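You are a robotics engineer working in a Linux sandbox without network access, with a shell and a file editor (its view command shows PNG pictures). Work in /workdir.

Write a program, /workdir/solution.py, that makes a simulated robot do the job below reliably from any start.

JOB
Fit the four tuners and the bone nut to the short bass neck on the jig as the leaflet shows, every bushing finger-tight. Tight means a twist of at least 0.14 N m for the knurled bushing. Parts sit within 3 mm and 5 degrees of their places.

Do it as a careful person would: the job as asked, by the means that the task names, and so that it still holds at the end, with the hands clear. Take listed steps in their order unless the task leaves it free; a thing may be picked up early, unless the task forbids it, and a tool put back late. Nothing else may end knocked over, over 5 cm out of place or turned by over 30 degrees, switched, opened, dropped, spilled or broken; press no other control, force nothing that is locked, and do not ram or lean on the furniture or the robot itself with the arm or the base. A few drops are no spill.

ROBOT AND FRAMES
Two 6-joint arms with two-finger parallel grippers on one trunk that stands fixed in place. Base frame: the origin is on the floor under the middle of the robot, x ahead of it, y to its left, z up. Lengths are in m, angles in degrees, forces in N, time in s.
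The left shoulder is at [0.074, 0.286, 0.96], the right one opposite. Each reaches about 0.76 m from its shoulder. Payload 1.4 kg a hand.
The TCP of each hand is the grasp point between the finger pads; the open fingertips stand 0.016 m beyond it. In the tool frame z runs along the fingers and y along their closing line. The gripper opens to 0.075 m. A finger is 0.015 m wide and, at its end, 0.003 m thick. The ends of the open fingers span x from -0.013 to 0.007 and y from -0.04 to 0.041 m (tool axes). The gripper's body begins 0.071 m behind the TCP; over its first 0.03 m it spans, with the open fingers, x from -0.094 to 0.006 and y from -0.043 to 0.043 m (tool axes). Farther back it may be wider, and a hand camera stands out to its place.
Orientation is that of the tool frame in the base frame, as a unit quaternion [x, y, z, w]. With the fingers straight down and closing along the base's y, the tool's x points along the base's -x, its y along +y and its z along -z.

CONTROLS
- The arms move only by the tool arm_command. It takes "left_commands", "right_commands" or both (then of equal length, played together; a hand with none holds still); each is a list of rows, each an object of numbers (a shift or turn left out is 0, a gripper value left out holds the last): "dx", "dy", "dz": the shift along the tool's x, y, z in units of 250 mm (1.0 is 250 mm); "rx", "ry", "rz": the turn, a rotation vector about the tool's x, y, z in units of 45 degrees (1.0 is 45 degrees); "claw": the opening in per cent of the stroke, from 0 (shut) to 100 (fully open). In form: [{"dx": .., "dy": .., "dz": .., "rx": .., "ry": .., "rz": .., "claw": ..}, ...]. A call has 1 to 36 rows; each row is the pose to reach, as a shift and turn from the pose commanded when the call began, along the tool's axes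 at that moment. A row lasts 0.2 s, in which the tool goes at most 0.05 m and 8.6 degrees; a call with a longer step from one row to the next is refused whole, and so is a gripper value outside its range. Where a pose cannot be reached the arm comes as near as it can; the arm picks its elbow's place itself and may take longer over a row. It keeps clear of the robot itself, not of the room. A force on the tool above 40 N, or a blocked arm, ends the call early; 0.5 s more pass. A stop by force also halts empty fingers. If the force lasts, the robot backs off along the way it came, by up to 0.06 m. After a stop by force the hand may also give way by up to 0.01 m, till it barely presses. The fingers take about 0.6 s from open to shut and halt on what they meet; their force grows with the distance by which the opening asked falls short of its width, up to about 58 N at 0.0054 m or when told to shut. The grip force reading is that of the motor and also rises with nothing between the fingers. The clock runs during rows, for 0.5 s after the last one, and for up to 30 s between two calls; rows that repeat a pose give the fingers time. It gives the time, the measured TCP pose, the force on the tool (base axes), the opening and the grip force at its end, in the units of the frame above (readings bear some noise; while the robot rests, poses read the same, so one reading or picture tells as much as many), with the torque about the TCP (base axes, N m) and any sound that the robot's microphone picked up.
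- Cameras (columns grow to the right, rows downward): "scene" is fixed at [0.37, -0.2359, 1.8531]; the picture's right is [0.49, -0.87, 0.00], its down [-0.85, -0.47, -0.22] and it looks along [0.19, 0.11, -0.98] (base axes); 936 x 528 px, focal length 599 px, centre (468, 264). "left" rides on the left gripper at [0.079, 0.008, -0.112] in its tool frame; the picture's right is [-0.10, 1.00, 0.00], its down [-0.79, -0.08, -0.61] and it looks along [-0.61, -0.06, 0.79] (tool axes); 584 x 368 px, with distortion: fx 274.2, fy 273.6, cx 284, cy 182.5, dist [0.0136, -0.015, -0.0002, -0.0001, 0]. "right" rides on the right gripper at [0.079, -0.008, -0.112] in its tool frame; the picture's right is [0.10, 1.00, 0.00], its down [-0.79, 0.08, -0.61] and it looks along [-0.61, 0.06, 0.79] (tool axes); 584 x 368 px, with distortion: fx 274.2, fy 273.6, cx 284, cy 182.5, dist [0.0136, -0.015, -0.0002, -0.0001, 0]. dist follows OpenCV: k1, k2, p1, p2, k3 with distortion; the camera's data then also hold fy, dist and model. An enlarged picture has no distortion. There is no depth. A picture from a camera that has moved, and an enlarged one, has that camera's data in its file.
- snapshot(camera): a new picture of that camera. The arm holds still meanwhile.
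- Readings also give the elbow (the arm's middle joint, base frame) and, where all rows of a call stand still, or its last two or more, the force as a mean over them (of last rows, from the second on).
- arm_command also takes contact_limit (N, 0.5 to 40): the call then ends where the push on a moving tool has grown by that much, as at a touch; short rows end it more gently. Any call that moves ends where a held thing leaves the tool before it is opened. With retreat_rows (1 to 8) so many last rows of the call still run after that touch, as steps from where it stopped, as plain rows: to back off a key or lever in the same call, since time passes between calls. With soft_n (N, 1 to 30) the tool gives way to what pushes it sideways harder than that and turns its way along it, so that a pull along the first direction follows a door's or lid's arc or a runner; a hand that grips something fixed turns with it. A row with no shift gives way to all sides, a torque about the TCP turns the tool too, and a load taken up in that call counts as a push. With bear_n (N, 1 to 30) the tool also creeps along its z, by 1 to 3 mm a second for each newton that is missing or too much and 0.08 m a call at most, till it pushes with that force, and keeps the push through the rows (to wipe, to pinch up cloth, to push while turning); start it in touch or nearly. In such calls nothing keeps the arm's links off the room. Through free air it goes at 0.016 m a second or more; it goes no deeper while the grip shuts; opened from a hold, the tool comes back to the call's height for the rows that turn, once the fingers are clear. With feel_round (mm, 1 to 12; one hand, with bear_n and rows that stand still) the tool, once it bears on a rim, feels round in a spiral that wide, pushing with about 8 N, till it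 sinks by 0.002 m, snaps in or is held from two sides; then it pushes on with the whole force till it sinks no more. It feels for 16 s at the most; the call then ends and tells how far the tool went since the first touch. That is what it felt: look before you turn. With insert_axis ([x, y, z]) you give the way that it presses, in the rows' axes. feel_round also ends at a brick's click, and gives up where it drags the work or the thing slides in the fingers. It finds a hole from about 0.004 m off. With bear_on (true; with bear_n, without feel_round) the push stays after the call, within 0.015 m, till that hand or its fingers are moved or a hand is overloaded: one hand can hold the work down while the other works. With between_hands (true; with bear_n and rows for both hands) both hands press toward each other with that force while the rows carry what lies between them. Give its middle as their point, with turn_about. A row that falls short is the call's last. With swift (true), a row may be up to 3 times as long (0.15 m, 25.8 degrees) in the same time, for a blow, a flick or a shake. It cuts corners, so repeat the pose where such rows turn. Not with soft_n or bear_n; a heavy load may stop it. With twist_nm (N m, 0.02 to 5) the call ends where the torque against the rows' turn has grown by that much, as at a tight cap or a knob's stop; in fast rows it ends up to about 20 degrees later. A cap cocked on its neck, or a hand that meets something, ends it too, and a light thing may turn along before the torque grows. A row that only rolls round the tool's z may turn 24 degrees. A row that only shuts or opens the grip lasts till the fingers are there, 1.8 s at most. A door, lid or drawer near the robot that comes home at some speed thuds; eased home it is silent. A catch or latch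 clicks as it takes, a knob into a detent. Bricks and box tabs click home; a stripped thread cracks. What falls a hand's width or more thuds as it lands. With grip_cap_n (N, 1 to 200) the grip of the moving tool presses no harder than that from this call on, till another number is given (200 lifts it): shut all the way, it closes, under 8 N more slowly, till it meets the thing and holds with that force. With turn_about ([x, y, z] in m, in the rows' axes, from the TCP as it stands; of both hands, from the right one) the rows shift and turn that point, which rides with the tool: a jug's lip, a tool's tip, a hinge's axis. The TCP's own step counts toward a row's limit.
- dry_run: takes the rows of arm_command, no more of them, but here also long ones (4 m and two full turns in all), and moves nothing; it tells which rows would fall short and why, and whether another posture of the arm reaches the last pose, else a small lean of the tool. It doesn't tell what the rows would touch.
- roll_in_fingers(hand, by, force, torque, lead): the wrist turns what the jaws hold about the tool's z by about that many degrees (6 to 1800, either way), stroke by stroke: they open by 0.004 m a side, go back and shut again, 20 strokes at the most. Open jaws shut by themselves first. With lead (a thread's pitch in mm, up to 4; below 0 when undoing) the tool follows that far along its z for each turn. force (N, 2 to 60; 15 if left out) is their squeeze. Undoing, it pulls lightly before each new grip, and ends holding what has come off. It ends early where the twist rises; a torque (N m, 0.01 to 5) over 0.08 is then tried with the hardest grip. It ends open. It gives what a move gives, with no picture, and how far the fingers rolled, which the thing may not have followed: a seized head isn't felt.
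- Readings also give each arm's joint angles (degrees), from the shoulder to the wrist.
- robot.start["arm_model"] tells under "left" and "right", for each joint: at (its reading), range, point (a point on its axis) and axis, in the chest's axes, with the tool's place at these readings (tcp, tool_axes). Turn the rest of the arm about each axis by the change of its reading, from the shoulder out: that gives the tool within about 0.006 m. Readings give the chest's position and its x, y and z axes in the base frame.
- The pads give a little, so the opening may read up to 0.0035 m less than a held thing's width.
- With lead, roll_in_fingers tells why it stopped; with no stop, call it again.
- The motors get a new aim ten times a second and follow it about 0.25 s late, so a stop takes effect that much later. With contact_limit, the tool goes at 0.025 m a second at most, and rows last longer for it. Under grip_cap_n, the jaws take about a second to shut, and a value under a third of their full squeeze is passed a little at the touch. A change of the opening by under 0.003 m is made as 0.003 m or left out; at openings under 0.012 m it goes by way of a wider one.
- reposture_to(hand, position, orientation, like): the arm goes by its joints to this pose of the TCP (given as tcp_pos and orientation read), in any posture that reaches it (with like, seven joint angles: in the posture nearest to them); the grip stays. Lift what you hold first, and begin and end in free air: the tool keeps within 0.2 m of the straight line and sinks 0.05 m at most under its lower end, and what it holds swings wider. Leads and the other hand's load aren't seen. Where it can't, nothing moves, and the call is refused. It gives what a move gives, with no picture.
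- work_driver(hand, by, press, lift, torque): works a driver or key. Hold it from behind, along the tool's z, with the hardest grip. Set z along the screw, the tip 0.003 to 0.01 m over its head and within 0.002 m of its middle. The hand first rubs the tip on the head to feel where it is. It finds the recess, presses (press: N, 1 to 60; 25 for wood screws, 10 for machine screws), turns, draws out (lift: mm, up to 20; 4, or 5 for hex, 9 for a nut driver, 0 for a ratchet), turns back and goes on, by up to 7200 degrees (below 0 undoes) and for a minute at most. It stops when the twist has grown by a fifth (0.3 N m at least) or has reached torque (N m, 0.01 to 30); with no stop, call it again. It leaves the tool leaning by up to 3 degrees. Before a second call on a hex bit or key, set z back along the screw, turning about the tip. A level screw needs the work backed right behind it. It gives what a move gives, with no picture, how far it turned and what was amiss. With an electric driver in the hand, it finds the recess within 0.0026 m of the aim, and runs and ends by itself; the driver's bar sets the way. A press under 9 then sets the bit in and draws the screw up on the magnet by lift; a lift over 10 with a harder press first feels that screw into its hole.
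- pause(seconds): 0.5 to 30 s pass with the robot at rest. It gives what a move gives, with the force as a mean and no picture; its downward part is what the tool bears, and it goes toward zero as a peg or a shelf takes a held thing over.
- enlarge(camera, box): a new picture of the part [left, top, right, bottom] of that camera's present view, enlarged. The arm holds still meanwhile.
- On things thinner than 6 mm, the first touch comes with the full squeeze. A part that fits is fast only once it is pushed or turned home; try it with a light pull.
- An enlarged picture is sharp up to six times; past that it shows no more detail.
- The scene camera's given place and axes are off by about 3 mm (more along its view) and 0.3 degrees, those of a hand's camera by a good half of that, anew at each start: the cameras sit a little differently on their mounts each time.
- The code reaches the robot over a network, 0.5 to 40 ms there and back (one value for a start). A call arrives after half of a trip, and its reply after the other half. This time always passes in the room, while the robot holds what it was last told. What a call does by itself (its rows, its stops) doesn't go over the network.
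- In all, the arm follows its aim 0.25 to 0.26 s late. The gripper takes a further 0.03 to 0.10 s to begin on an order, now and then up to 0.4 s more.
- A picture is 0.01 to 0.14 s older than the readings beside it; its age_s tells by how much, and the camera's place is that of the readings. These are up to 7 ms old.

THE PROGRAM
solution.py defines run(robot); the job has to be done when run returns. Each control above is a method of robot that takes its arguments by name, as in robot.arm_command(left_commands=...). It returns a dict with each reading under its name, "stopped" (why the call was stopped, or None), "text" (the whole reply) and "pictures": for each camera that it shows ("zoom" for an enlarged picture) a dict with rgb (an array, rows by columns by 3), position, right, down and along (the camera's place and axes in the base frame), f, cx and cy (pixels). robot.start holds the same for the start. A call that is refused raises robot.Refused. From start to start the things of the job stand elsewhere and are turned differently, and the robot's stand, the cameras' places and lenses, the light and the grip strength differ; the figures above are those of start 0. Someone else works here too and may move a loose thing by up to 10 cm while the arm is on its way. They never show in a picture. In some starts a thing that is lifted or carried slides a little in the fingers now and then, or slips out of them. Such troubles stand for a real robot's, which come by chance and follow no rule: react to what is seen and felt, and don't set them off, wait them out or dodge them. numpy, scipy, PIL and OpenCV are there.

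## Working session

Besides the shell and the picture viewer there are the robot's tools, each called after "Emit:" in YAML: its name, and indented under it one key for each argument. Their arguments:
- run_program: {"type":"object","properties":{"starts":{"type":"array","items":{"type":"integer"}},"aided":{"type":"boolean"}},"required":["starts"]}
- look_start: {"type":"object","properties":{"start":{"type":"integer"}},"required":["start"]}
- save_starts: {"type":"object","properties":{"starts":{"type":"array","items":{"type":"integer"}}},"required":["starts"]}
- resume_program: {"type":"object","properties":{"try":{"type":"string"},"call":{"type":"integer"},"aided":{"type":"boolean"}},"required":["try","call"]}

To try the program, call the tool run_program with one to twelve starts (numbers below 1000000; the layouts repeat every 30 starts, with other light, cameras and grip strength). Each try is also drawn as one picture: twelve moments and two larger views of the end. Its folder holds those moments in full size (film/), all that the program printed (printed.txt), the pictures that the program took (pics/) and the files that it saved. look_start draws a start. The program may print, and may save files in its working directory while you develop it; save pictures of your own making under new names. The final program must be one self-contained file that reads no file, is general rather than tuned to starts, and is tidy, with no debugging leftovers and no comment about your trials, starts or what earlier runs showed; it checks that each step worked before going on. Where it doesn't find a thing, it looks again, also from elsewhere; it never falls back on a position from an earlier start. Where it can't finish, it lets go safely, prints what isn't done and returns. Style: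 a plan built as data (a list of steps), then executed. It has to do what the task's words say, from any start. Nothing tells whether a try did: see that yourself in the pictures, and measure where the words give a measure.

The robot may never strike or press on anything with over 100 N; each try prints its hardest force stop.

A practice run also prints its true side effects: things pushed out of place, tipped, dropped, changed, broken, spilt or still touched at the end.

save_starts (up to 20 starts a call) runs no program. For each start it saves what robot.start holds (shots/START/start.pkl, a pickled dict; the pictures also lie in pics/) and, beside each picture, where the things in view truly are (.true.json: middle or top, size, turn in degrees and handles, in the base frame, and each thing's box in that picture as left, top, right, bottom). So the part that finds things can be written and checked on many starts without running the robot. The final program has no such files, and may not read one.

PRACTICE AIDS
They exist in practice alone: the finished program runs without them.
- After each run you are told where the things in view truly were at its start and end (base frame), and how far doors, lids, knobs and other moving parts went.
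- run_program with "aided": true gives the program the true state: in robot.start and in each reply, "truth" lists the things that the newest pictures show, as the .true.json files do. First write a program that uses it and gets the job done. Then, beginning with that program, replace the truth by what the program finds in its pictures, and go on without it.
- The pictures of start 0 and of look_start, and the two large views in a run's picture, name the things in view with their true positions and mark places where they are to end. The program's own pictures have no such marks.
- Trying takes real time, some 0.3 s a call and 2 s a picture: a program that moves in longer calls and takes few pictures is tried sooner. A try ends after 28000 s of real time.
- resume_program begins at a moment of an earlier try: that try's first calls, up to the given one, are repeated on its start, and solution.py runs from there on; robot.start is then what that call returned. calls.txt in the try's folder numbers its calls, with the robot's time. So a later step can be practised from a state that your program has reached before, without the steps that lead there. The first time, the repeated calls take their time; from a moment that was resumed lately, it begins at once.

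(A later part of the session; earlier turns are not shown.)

Emit:
run_program:
  starts: [162,168,157,190,191,193,194,195,196,197,198,199]
  aided: true

```text
start 162: the program ran to its end; ended at 1011 s after 533 calls; force stops 0; side effects: none; picture: runs/047_start162/film.png
truly, at the start (base frame, m): short bass neck middle [0.589, 0.145, 0.755], turned -88.0 degrees; bone nut middle [0.514, -0.293, 0.745], turned -123.0 degrees; bass tuner middle [0.549, 0.526, 0.766], turned -157.0 degrees; washer middle [0.474, 0.149, 0.756], turned -94.0 degrees; bass tuner middle [0.428, 0.339, 0.766], turned -168.0 degrees; washer middle [0.471, 0.101, 0.756], turned -94.0 degrees; bass tuner middle [0.495, 0.392, 0.766], turned -7.0 degrees; washer middle [0.467, 0.053, 0.756], turned -94.0 degrees; bass tuner middle [0.493, 0.231, 0.766], turned 171.0 degrees; washer middle [0.464, 0.005, 0.756], turned -94.0 degrees; knurled bushing middle [0.546, -0.216, 0.744], turned 134.0 degrees; knurled bushing middle [0.475, -0.178, 0.744], turned 27.0 degrees; knurled bushing middle [0.494, -0.118, 0.744], turned 111.0 degrees; knurled bushing middle [0.691, -0.194, 0.744], turned -137.0 degrees; washer rest middle [0.467, 0.049, 0.747], turned -94.0 degrees; valve middle [0.568, -0.445, 0.793], turned -90.0 degrees
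truly, at the end (base frame, m): short bass neck middle [0.694, 0.152, 0.779], turned -90.0 degrees; bone nut middle [0.514, -0.293, 0.745], turned -123.0 degrees; bass tuner middle [0.73, 0.415, 0.784], turned -90.0 degrees; washer middle [0.711, 0.28, 0.787], turned -35.0 degrees; bass tuner middle [0.73, 0.28, 0.784], turned -90.0 degrees; washer middle [0.471, 0.101, 0.756], turned -94.0 degrees; bass tuner middle [0.73, 0.37, 0.784], turned -90.0 degrees; washer middle [0.467, 0.053, 0.756], turned -94.0 degrees; bass tuner middle [0.73, 0.325, 0.784], turned -90.0 degrees; washer middle [0.464, 0.005, 0.756], turned -94.0 degrees; knurled bushing middle [0.546, -0.216, 0.744], turned 134.0 degrees; knurled bushing middle [0.475, -0.178, 0.744], turned 27.0 degrees; knurled bushing middle [0.71, 0.28, 0.792], turned 59.0 degrees; knurled bushing middle [0.691, -0.194, 0.744], turned -137.0 degrees
tuner 2 in its pocket: the tuner does not go into its place
tuner 3 in its pocket: the tuner is not where it was

start 168: the program ran to its end; ended at 882 s after 468 calls; force stops 0; side effects: none; picture: runs/047_start168/film.png
truly, at the start (base frame, m): short bass neck middle [0.59, 0.067, 0.755], turned -93.0 degrees; bone nut middle [0.683, -0.324, 0.745], turned 129.0 degrees; bass tuner middle [0.598, 0.403, 0.766], turned -105.0 degrees; washer middle [0.492, 0.018, 0.756], turned -95.0 degrees; bass tuner middle [0.458, 0.328, 0.766], turned 25.0 degrees; washer middle [0.488, -0.029, 0.756], turned -95.0 degrees; bass tuner middle [0.484, 0.224, 0.766], turned -103.0 degrees; washer middle [0.483, -0.077, 0.756], turned -95.0 degrees; bass tuner middle [0.468, 0.146, 0.766], turned -11.0 degrees; washer middle [0.479, -0.125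, 0.756], turned -95.0 degrees; knurled bushing middle [0.418, -0.173, 0.744], turned 93.0 degrees; knurled bushing middle [0.517, -0.399, 0.744], turned -76.0 degrees; knurled bushing middle [0.447, -0.295, 0.744], turned -24.0 degrees; knurled bushing middle [0.547, -0.318, 0.744], turned -155.0 degrees; washer rest middle [0.483, -0.081, 0.747], turned -95.0 degrees; valve middle [0.568, -0.545, 0.793], turned -90.0 degrees
truly, at the end (base frame, m): short bass neck middle [0.694, 0.052, 0.779], turned -90.0 degrees; bone nut middle [0.683, -0.324, 0.745], turned 129.0 degrees; bass tuner middle [0.73, 0.314, 0.784], turned -92.0 degrees; washer middle [0.71, 0.315, 0.787], turned -28.0 degrees; bass tuner middle [0.73, 0.27, 0.784], turned -90.0 degrees; washer middle [0.488, -0.029, 0.756], turned -95.0 degrees; bass tuner middle [0.73, 0.225, 0.784], turned -90.0 degrees; washer middle [0.483, -0.077, 0.756], turned -95.0 degrees; bass tuner middle [0.73, 0.18, 0.784], turned -90.0 degrees; washer middle [0.479, -0.125, 0.756], turned -95.0 degrees; knurled bushing middle [0.71, 0.315, 0.792], turned 62.0 degrees; knurled bushing middle [0.517, -0.399, 0.744], turned -76.0 degrees; knurled bushing middle [0.447, -0.295, 0.744], turned -24.0 degrees; knurled bushing middle [0.547, -0.318, 0.744], turned -155.0 degrees
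tuner 2 in its pocket: the tuner is not where it was

start 157: the program ran to its end; ended at 844 s after 432 calls; force stops 0; side effects: none; picture: runs/047_start157/film.png
truly, at the start (base frame, m): short bass neck middle [0.484, 0.124, 0.755], turned -90.0 degrees; bone nut middle [0.42, 0.057, 0.745], turned 159.0 degrees; bass tuner middle [0.422, 0.477, 0.766], turned -70.0 degrees; washer middle [0.383, 0.09, 0.756], turned -90.0 degrees; bass tuner middle [0.37, 0.375, 0.766], turned -66.0 degrees; washer middle [0.383, 0.042, 0.756], turned -90.0 degrees; bass tuner middle [0.374, 0.266, 0.766], turned -35.0 degrees; washer middle [0.383, -0.006, 0.756], turned -90.0 degrees; bass tuner middle [0.382, 0.179, 0.766], turned -97.0 degrees; washer middle [0.383, -0.054, 0.756], turned -90.0 degrees; knurled bushing middle [0.33, -0.012, 0.744], turned -38.0 degrees; knurled bushing middle [0.473, -0.277, 0.744], turned -128.0 degrees; knurled bushing middle [0.516, -0.221, 0.744], turned 147.0 degrees; knurled bushing middle [0.401, -0.19, 0.744], turned -110.0 degrees; washer rest middle [0.383, -0.01, 0.747], turned -90.0 degrees
truly, at the end (base frame, m): short bass neck middle [0.593, 0.101, 0.779], turned -90.0 degrees; bone nut middle [0.42, 0.057, 0.745], turned 159.0 degrees; bass tuner middle [0.63, 0.365, 0.784], turned -90.0 degrees; washer middle [0.61, 0.32, 0.787], turned -53.0 degrees; bass tuner middle [0.63, 0.23, 0.784], turned -90.0 degrees; washer middle [0.383, 0.042, 0.756], turned -90.0 degrees; bass tuner middle [0.63, 0.319, 0.784], turned -92.0 degrees; washer middle [0.383, -0.006, 0.756], turned -90.0 degrees; bass tuner middle [0.63, 0.275, 0.784], turned -90.0 degrees; washer middle [0.383, -0.054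, 0.756], turned -90.0 degrees; knurled bushing middle [0.61, 0.32, 0.792], turned -78.0 degrees; knurled bushing middle [0.473, -0.277, 0.744], turned -128.0 degrees; knurled bushing middle [0.516, -0.221, 0.744], turned 147.0 degrees; knurled bushing middle [0.401, -0.19, 0.744], turned -110.0 degrees

start 190: the program ran to its end; ended at 830 s after 420 calls; force stops 0; side effects: none; picture: runs/047_start190/film.png
truly, at the start (base frame, m): short bass neck middle [0.547, 0.143, 0.755], turned -91.0 degrees; bone nut middle [0.398, -0.126, 0.745], turned -76.0 degrees; bass tuner middle [0.392, 0.199, 0.766], turned -83.0 degrees; washer middle [0.47, 0.192, 0.756], turned -91.0 degrees; bass tuner middle [0.395, 0.326, 0.766], turned -109.0 degrees; washer middle [0.469, 0.144, 0.756], turned -91.0 degrees; bass tuner middle [0.555, 0.544, 0.766], turned 102.0 degrees; washer middle [0.469, 0.096, 0.756], turned -91.0 degrees; bass tuner middle [0.45, 0.259, 0.766], turned -107.0 degrees; washer middle [0.468, 0.048, 0.756], turned -91.0 degrees; knurled bushing middle [0.432, -0.299, 0.744], turned -39.0 degrees; knurled bushing middle [0.412, 0.073, 0.744], turned -143.0 degrees; knurled bushing middle [0.447, -0.18, 0.744], turned -39.0 degrees; knurled bushing middle [0.639, -0.316, 0.744], turned -113.0 degrees; washer rest middle [0.469, 0.092, 0.747], turned -91.0 degrees
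truly, at the end (base frame, m): short bass neck middle [0.645, 0.152, 0.779], turned -90.0 degrees; bone nut middle [0.398, -0.126, 0.745], turned -76.0 degrees; bass tuner middle [0.68, 0.28, 0.784], turned -90.0 degrees; washer middle [0.66, 0.37, 0.787], turned -151.0 degrees; bass tuner middle [0.68, 0.369, 0.784], turned -92.0 degrees; washer middle [0.469, 0.144, 0.756], turned -91.0 degrees; bass tuner middle [0.68, 0.415, 0.784], turned -91.0 degrees; washer middle [0.469, 0.096, 0.756], turned -91.0 degrees; bass tuner middle [0.68, 0.325, 0.784], turned -90.0 degrees; washer middle [0.468, 0.048, 0.756], turned -91.0 degrees; knurled bushing middle [0.432, -0.299, 0.744], turned -39.0 degrees; knurled bushing middle [0.66, 0.37, 0.792], turned 179.0 degrees; knurled bushing middle [0.447, -0.18, 0.744], turned -39.0 degrees; knurled bushing middle [0.639, -0.316, 0.744], turned -113.0 degrees
tuner 2 in its pocket: the tuner is not where it was
the neck over the posts: the left arm was stopped: stopped in row 7 (left hand): the held thing left the tool; the commanded pose is now the measured one

start 191: the program ran to its end; ended at 980 s after 536 calls; force stops 0; side effects: none; picture: runs/047_start191/film.png
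truly, at the start (base frame, m): short bass neck middle [0.594, 0.093, 0.755], turned -87.0 degrees; bone nut middle [0.427, 0.047, 0.745], turned 143.0 degrees; bass tuner middle [0.48, 0.396, 0.766], turned 155.0 degrees; washer middle [0.482, 0.038, 0.756], turned -89.0 degrees; bass tuner middle [0.47, 0.291, 0.766], turned -105.0 degrees; washer middle [0.483, -0.01, 0.756], turned -89.0 degrees; bass tuner middle [0.441, 0.213, 0.766], turned -45.0 degrees; washer middle [0.483, -0.058, 0.756], turned -89.0 degrees; bass tuner middle [0.468, 0.117, 0.766], turned 134.0 degrees; washer middle [0.484, -0.106, 0.756], turned -89.0 degrees; knurled bushing middle [0.542, -0.281, 0.744], turned 121.0 degrees; knurled bushing middle [0.579, -0.401, 0.744], turned 74.0 degrees; knurled bushing middle [0.491, -0.285, 0.744], turned -57.0 degrees; knurled bushing middle [0.437, -0.274, 0.744], turned -129.0 degrees; washer rest middle [0.483, -0.062, 0.747], turned -89.0 degrees
truly, at the end (base frame, m): short bass neck middle [0.695, 0.051, 0.779], turned -89.0 degrees; bone nut middle [0.427, 0.047, 0.745], turned 143.0 degrees; bass tuner middle [0.73, 0.315, 0.784], turned -90.0 degrees; washer middle [0.71, 0.225, 0.787], turned -169.0 degrees; bass tuner middle [0.73, 0.27, 0.784], turned -90.0 degrees; washer middle [0.483, -0.01, 0.756], turned -89.0 degrees; bass tuner middle [0.73, 0.18, 0.784], turned -90.0 degrees; washer middle [0.483, -0.058, 0.756], turned -89.0 degrees; bass tuner middle [0.73, 0.225, 0.784], turned -91.0 degrees; washer middle [0.484, -0.106, 0.756], turned -89.0 degrees; knurled bushing middle [0.71, 0.225, 0.792], turned 87.0 degrees; knurled bushing middle [0.579, -0.401, 0.744], turned 74.0 degrees; knurled bushing middle [0.491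, -0.285, 0.744], turned -57.0 degrees; knurled bushing middle [0.437, -0.274, 0.744], turned -129.0 degrees

start 193: the program ran to its end; ended at 767 s after 374 calls; force stops 0; side effects: none; picture: runs/047_start193/film.png
truly, at the start (base frame, m): short bass neck middle [0.498, 0.206, 0.755], turned -88.0 degrees; bone nut middle [0.409, -0.168, 0.745], turned 166.0 degrees; bass tuner middle [0.37, 0.394, 0.766], turned 56.0 degrees; washer middle [0.402, 0.135, 0.756], turned -96.0 degrees; bass tuner middle [0.391, 0.279, 0.766], turned -79.0 degrees; washer middle [0.397, 0.087, 0.756], turned -96.0 degrees; bass tuner middle [0.347, 0.484, 0.766], turned -3.0 degrees; washer middle [0.391, 0.04, 0.756], turned -96.0 degrees; bass tuner middle [0.37, 0.212, 0.766], turned 91.0 degrees; washer middle [0.386, -0.008, 0.756], turned -96.0 degrees; knurled bushing middle [0.357, -0.125, 0.744], turned 8.0 degrees; knurled bushing middle [0.394, -0.327, 0.744], turned -167.0 degrees; knurled bushing middle [0.369, -0.226, 0.744], turned -6.0 degrees; knurled bushing middle [0.558, -0.334, 0.744], turned 50.0 degrees; washer rest middle [0.391, 0.036, 0.747], turned -96.0 degrees
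truly, at the end (base frame, m): short bass neck middle [0.593, 0.102, 0.779], turned -90.0 degrees; bone nut middle [0.409, -0.168, 0.745], turned 166.0 degrees; bass tuner middle [0.63, 0.365, 0.784], turned -91.0 degrees; washer middle [0.61, 0.366, 0.787], turned -137.0 degrees; bass tuner middle [0.63, 0.32, 0.784], turned -90.0 degrees; washer middle [0.397, 0.087, 0.756], turned -96.0 degrees; bass tuner middle [0.63, 0.23, 0.784], turned -90.0 degrees; washer middle [0.391, 0.04, 0.756], turned -96.0 degrees; bass tuner middle [0.63, 0.275, 0.784], turned -90.0 degrees; washer middle [0.386, -0.008, 0.756], turned -96.0 degrees; knurled bushing middle [0.61, 0.365, 0.792], turned -38.0 degrees; knurled bushing middle [0.394, -0.327, 0.744], turned -167.0 degrees; knurled bushing middle [0.369, -0.226, 0.744], turned -6.0 degrees; knurled bushing middle [0.558, -0.334, 0.744], turned 50.0 degrees

start 194: the program ran to its end; ended at 851 s after 427 calls; force stops 0; side effects: none; picture: runs/047_start194/film.png
truly, at the start (base frame, m): short bass neck middle [0.548, 0.134, 0.755], turned -89.0 degrees; bone nut middle [0.371, -0.074, 0.745], turned 118.0 degrees; bass tuner middle [0.424, 0.435, 0.766], turned -54.0 degrees; washer middle [0.429, 0.102, 0.756], turned -88.0 degrees; bass tuner middle [0.44, 0.353, 0.766], turned -111.0 degrees; washer middle [0.431, 0.054, 0.756], turned -88.0 degrees; bass tuner middle [0.415, 0.295, 0.766], turned -94.0 degrees; washer middle [0.432, 0.006, 0.756], turned -88.0 degrees; bass tuner middle [0.407, 0.186, 0.766], turned 140.0 degrees; washer middle [0.434, -0.041, 0.756], turned -88.0 degrees; knurled bushing middle [0.523, -0.315, 0.744], turned 120.0 degrees; knurled bushing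 middle [0.38, -0.321, 0.744], turned -125.0 degrees; knurled bushing middle [0.424, -0.227, 0.744], turned 64.0 degrees; knurled bushing middle [0.481, -0.163, 0.744], turned 74.0 degrees; washer rest middle [0.433, 0.003, 0.747], turned -88.0 degrees
truly, at the end (base frame, m): short bass neck middle [0.644, 0.102, 0.779], turned -90.0 degrees; bone nut middle [0.371, -0.074, 0.745], turned 118.0 degrees; bass tuner middle [0.68, 0.23, 0.784], turned -90.0 degrees; washer middle [0.66, 0.275, 0.787], turned -135.0 degrees; bass tuner middle [0.68, 0.365, 0.784], turned -90.0 degrees; washer middle [0.431, 0.054, 0.756], turned -88.0 degrees; bass tuner middle [0.68, 0.32, 0.784], turned -90.0 degrees; washer middle [0.432, 0.006, 0.756], turned -88.0 degrees; bass tuner middle [0.68, 0.276, 0.784], turned -90.0 degrees; washer middle [0.434, -0.041, 0.756], turned -88.0 degrees; knurled bushing middle [0.523, -0.315, 0.744], turned 120.0 degrees; knurled bushing middle [0.38, -0.321, 0.744], turned -125.0 degrees; knurled bushing middle [0.424, -0.227, 0.744], turned 64.0 degrees; knurled bushing middle [0.66, 0.275, 0.792], turned 35.0 degrees

start 195: the program ran to its end; ended at 821 s after 438 calls; force stops 0; side effects: none; picture: runs/047_start195/film.png
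truly, at the start (base frame, m): short bass neck middle [0.586, 0.246, 0.755], turned -93.0 degrees; bone nut middle [0.56, -0.112, 0.745], turned 157.0 degrees; bass tuner middle [0.461, 0.454, 0.766], turned -77.0 degrees; washer middle [0.498, 0.138, 0.756], turned -94.0 degrees; bass tuner middle [0.472, 0.366, 0.766], turned -136.0 degrees; washer middle [0.494, 0.09, 0.756], turned -94.0 degrees; bass tuner middle [0.5, 0.544, 0.766], turned -1.0 degrees; washer middle [0.491, 0.043, 0.756], turned -94.0 degrees; bass tuner middle [0.475, 0.225, 0.766], turned 174.0 degrees; washer middle [0.487, -0.005, 0.756], turned -94.0 degrees; knurled bushing middle [0.467, -0.173, 0.744], turned 61.0 degrees; knurled bushing middle [0.535, -0.264, 0.744], turned -51.0 degrees; knurled bushing middle [0.454, -0.233, 0.744], turned 7.0 degrees; knurled bushing middle [0.549, -0.164, 0.744], turned -110.0 degrees; valve middle [0.568, -0.445, 0.793], turned -90.0 degrees; washer rest middle [0.49, 0.039, 0.747], turned -94.0 degrees
truly, at the end (base frame, m): short bass neck middle [0.693, 0.152, 0.779], turned -90.0 degrees; bone nut middle [0.56, -0.112, 0.745], turned 157.0 degrees; bass tuner middle [0.73, 0.28, 0.784], turned -90.0 degrees; washer middle [0.71, 0.325, 0.787], turned -118.0 degrees; bass tuner middle [0.73, 0.37, 0.784], turned -90.0 degrees; washer middle [0.494, 0.09, 0.756], turned -94.0 degrees; bass tuner middle [0.73, 0.415, 0.784], turned -90.0 degrees; washer middle [0.491, 0.043, 0.756], turned -94.0 degrees; bass tuner middle [0.73, 0.324, 0.784], turned -92.0 degrees; washer middle [0.487, -0.005, 0.756], turned -94.0 degrees; knurled bushing middle [0.467, -0.173, 0.744], turned 61.0 degrees; knurled bushing middle [0.535, -0.264, 0.744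], turned -51.0 degrees; knurled bushing middle [0.454, -0.233, 0.744], turned 7.0 degrees; knurled bushing middle [0.71, 0.325, 0.792], turned -152.0 degrees
tuner 3 in its pocket: the tuner is not where it was

start 196: the program ran to its end; ended at 821 s after 416 calls; force stops 0; side effects: none; picture: runs/047_start196/film.png
truly, at the start (base frame, m): short bass neck middle [0.485, 0.21, 0.755], turned -91.0 degrees; bone nut middle [0.39, -0.137, 0.745], turned -83.0 degrees; bass tuner middle [0.391, 0.48, 0.766], turned -81.0 degrees; washer middle [0.347, 0.214, 0.756], turned -90.0 degrees; bass tuner middle [0.383, 0.428, 0.766], turned -94.0 degrees; washer middle [0.347, 0.166, 0.756], turned -90.0 degrees; bass tuner middle [0.389, 0.576, 0.766], turned 101.0 degrees; washer middle [0.346, 0.118, 0.756], turned -90.0 degrees; bass tuner middle [0.356, 0.346, 0.766], turned 20.0 degrees; washer middle [0.346, 0.07, 0.756], turned -90.0 degrees; knurled bushing middle [0.376, -0.227, 0.744], turned 30.0 degrees; knurled bushing middle [0.399, -0.077, 0.744], turned 130.0 degrees; knurled bushing middle [0.528, -0.19, 0.744], turned -3.0 degrees; knurled bushing middle [0.493, -0.139, 0.744], turned 62.0 degrees; valve middle [0.468, -0.395, 0.793], turned -90.0 degrees; valve holder middle [0.468, -0.395, 0.751], turned -90.0 degrees
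truly, at the end (base frame, m): short bass neck middle [0.593, 0.202, 0.779], turned -90.0 degrees; bone nut middle [0.39, -0.137, 0.745], turned -83.0 degrees; bass tuner middle [0.63, 0.42, 0.784], turned -90.0 degrees; washer middle [0.61, 0.375, 0.787], turned 155.0 degrees; bass tuner middle [0.63, 0.33, 0.784], turned -90.0 degrees; washer middle [0.347, 0.166, 0.756], turned -90.0 degrees; bass tuner middle [0.63, 0.465, 0.784], turned -90.0 degrees; washer middle [0.346, 0.118, 0.756], turned -90.0 degrees; bass tuner middle [0.63, 0.375, 0.784], turned -91.0 degrees; washer middle [0.346, 0.07, 0.756], turned -90.0 degrees; knurled bushing middle [0.376, -0.227, 0.744], turned 30.0 degrees; knurled bushing middle [0.61, 0.375, 0.792], turned 100.0 degrees; knurled bushing middle [0.528, -0.19, 0.744], turned -3.0 degrees; knurled bushing middle [0.493, -0.139, 0.744], turned 62.0 degrees

start 197: the program ran to its end; ended at 819 s after 431 calls; force stops 0; side effects: none; picture: runs/047_start197/film.png
truly, at the start (base frame, m): short bass neck middle [0.588, 0.102, 0.755], turned -90.0 degrees; bone nut middle [0.524, -0.084, 0.745], turned -45.0 degrees; bass tuner middle [0.445, 0.341, 0.766], turned 41.0 degrees; washer middle [0.477, 0.083, 0.756], turned -90.0 degrees; bass tuner middle [0.485, 0.485, 0.766], turned -8.0 degrees; washer middle [0.477, 0.035, 0.756], turned -90.0 degrees; bass tuner middle [0.466, 0.247, 0.766], turned -74.0 degrees; washer middle [0.477, -0.013, 0.756], turned -90.0 degrees; bass tuner middle [0.49, 0.177, 0.766], turned -114.0 degrees; washer middle [0.477, -0.061, 0.756], turned -90.0 degrees; knurled bushing middle [0.462, -0.229, 0.744], turned -159.0 degrees; knurled bushing middle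 [0.437, -0.277, 0.744], turned -66.0 degrees; knurled bushing middle [0.597, -0.298, 0.744], turned 34.0 degrees; knurled bushing middle [0.417, -0.087, 0.744], turned -180.0 degrees; washer rest middle [0.477, -0.017, 0.747], turned -90.0 degrees
truly, at the end (base frame, m): short bass neck middle [0.694, 0.102, 0.779], turned -90.0 degrees; bone nut middle [0.524, -0.084, 0.745], turned -45.0 degrees; bass tuner middle [0.73, 0.32, 0.784], turned -90.0 degrees; washer middle [0.71, 0.365, 0.787], turned 68.0 degrees; bass tuner middle [0.73, 0.365, 0.784], turned -91.0 degrees; washer middle [0.477, 0.035, 0.756], turned -90.0 degrees; bass tuner middle [0.73, 0.23, 0.784], turned -90.0 degrees; washer middle [0.477, -0.013, 0.756], turned -90.0 degrees; bass tuner middle [0.73, 0.275, 0.784], turned -90.0 degrees; washer middle [0.477, -0.061, 0.756], turned -90.0 degrees; knurled bushing middle [0.462, -0.229, 0.744], turned -159.0 degrees; knurled bushing middle [0.437, -0.277, 0.744], turned -66.0 degrees; knurled bushing middle [0.597, -0.298, 0.744], turned 34.0 degrees; knurled bushing middle [0.71, 0.365, 0.792], turned 143.0 degrees

start 198: the program ran to its end; ended at 832 s after 425 calls; force stops 0; side effects: none; picture: runs/047_start198/film.png
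truly, at the start (base frame, m): short bass neck middle [0.59, 0.067, 0.755], turned -93.0 degrees; bone nut middle [0.683, -0.324, 0.745], turned 129.0 degrees; bass tuner middle [0.598, 0.403, 0.766], turned -105.0 degrees; washer middle [0.492, 0.018, 0.756], turned -95.0 degrees; bass tuner middle [0.458, 0.328, 0.766], turned 25.0 degrees; washer middle [0.488, -0.029, 0.756], turned -95.0 degrees; bass tuner middle [0.484, 0.224, 0.766], turned -103.0 degrees; washer middle [0.483, -0.077, 0.756], turned -95.0 degrees; bass tuner middle [0.468, 0.146, 0.766], turned -11.0 degrees; washer middle [0.479, -0.125, 0.756], turned -95.0 degrees; knurled bushing middle [0.418, -0.173, 0.744], turned 93.0 degrees; knurled bushing middle [0.517, -0.399, 0.744], turned -76.0 degrees; knurled bushing middle [0.447, -0.295, 0.744], turned -24.0 degrees; knurled bushing middle [0.547, -0.318, 0.744], turned -155.0 degrees; washer rest middle [0.483, -0.081, 0.747], turned -95.0 degrees; valve middle [0.568, -0.545, 0.793], turned -90.0 degrees
truly, at the end (base frame, m): short bass neck middle [0.694, 0.052, 0.779], turned -90.0 degrees; bone nut middle [0.683, -0.324, 0.745], turned 129.0 degrees; bass tuner middle [0.73, 0.315, 0.784], turned -91.0 degrees; washer middle [0.711, 0.315, 0.787], turned 85.0 degrees; bass tuner middle [0.73, 0.27, 0.784], turned -90.0 degrees; washer middle [0.488, -0.029, 0.756], turned -95.0 degrees; bass tuner middle [0.73, 0.225, 0.784], turned -90.0 degrees; washer middle [0.483, -0.077, 0.756], turned -95.0 degrees; bass tuner middle [0.73, 0.18, 0.784], turned -90.0 degrees; washer middle [0.479, -0.125, 0.756], turned -95.0 degrees; knurled bushing middle [0.71, 0.315, 0.792], turned 54.0 degrees; knurled bushing middle [0.517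, -0.399, 0.744], turned -76.0 degrees; knurled bushing middle [0.447, -0.295, 0.744], turned -24.0 degrees; knurled bushing middle [0.547, -0.318, 0.744], turned -155.0 degrees

start 199: the program ran to its end; ended at 931 s after 435 calls; force stops 0; side effects: none; picture: runs/047_start199/film.png
truly, at the start (base frame, m): short bass neck middle [0.545, 0.103, 0.755], turned -88.0 degrees; bone nut middle [0.506, -0.284, 0.745], turned -29.0 degrees; bass tuner middle [0.404, 0.417, 0.766], turned 158.0 degrees; washer middle [0.41, 0.071, 0.756], turned -86.0 degrees; bass tuner middle [0.405, 0.327, 0.766], turned -85.0 degrees; washer middle [0.413, 0.023, 0.756], turned -86.0 degrees; bass tuner middle [0.41, 0.247, 0.766], turned -118.0 degrees; washer middle [0.416, -0.024, 0.756], turned -86.0 degrees; bass tuner middle [0.551, 0.453, 0.766], turned 132.0 degrees; washer middle [0.419, -0.072, 0.756], turned -86.0 degrees; knurled bushing middle [0.547, -0.319, 0.744], turned -114.0 degrees; knurled bushing middle [0.46, -0.184, 0.744], turned 157.0 degrees; knurled bushing middle [0.413, -0.22, 0.744], turned -47.0 degrees; knurled bushing middle [0.445, -0.315, 0.744], turned -62.0 degrees; washer rest middle [0.416, -0.028, 0.747], turned -86.0 degrees
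truly, at the end (base frame, m): short bass neck middle [0.643, 0.101, 0.779], turned -90.0 degrees; bone nut middle [0.506, -0.284, 0.745], turned -29.0 degrees; bass tuner middle [0.68, 0.32, 0.784], turned -90.0 degrees; washer middle [0.66, 0.229, 0.787], turned 7.0 degrees; bass tuner middle [0.68, 0.229, 0.784], turned -92.0 degrees; washer middle [0.413, 0.023, 0.756], turned -86.0 degrees; bass tuner middle [0.68, 0.275, 0.784], turned -90.0 degrees; washer middle [0.416, -0.024, 0.756], turned -86.0 degrees; bass tuner middle [0.68, 0.365, 0.784], turned -90.0 degrees; washer middle [0.419, -0.072, 0.756], turned -86.0 degrees; knurled bushing middle [0.547, -0.319, 0.744], turned -114.0 degrees; knurled bushing middle [0.66, 0.23, 0.792], turned 129.0 degrees; knurled bushing middle [0.413, -0.22, 0.744], turned -47.0 degrees; knurled bushing middle [0.445, -0.315, 0.744], turned -62.0 degrees
```

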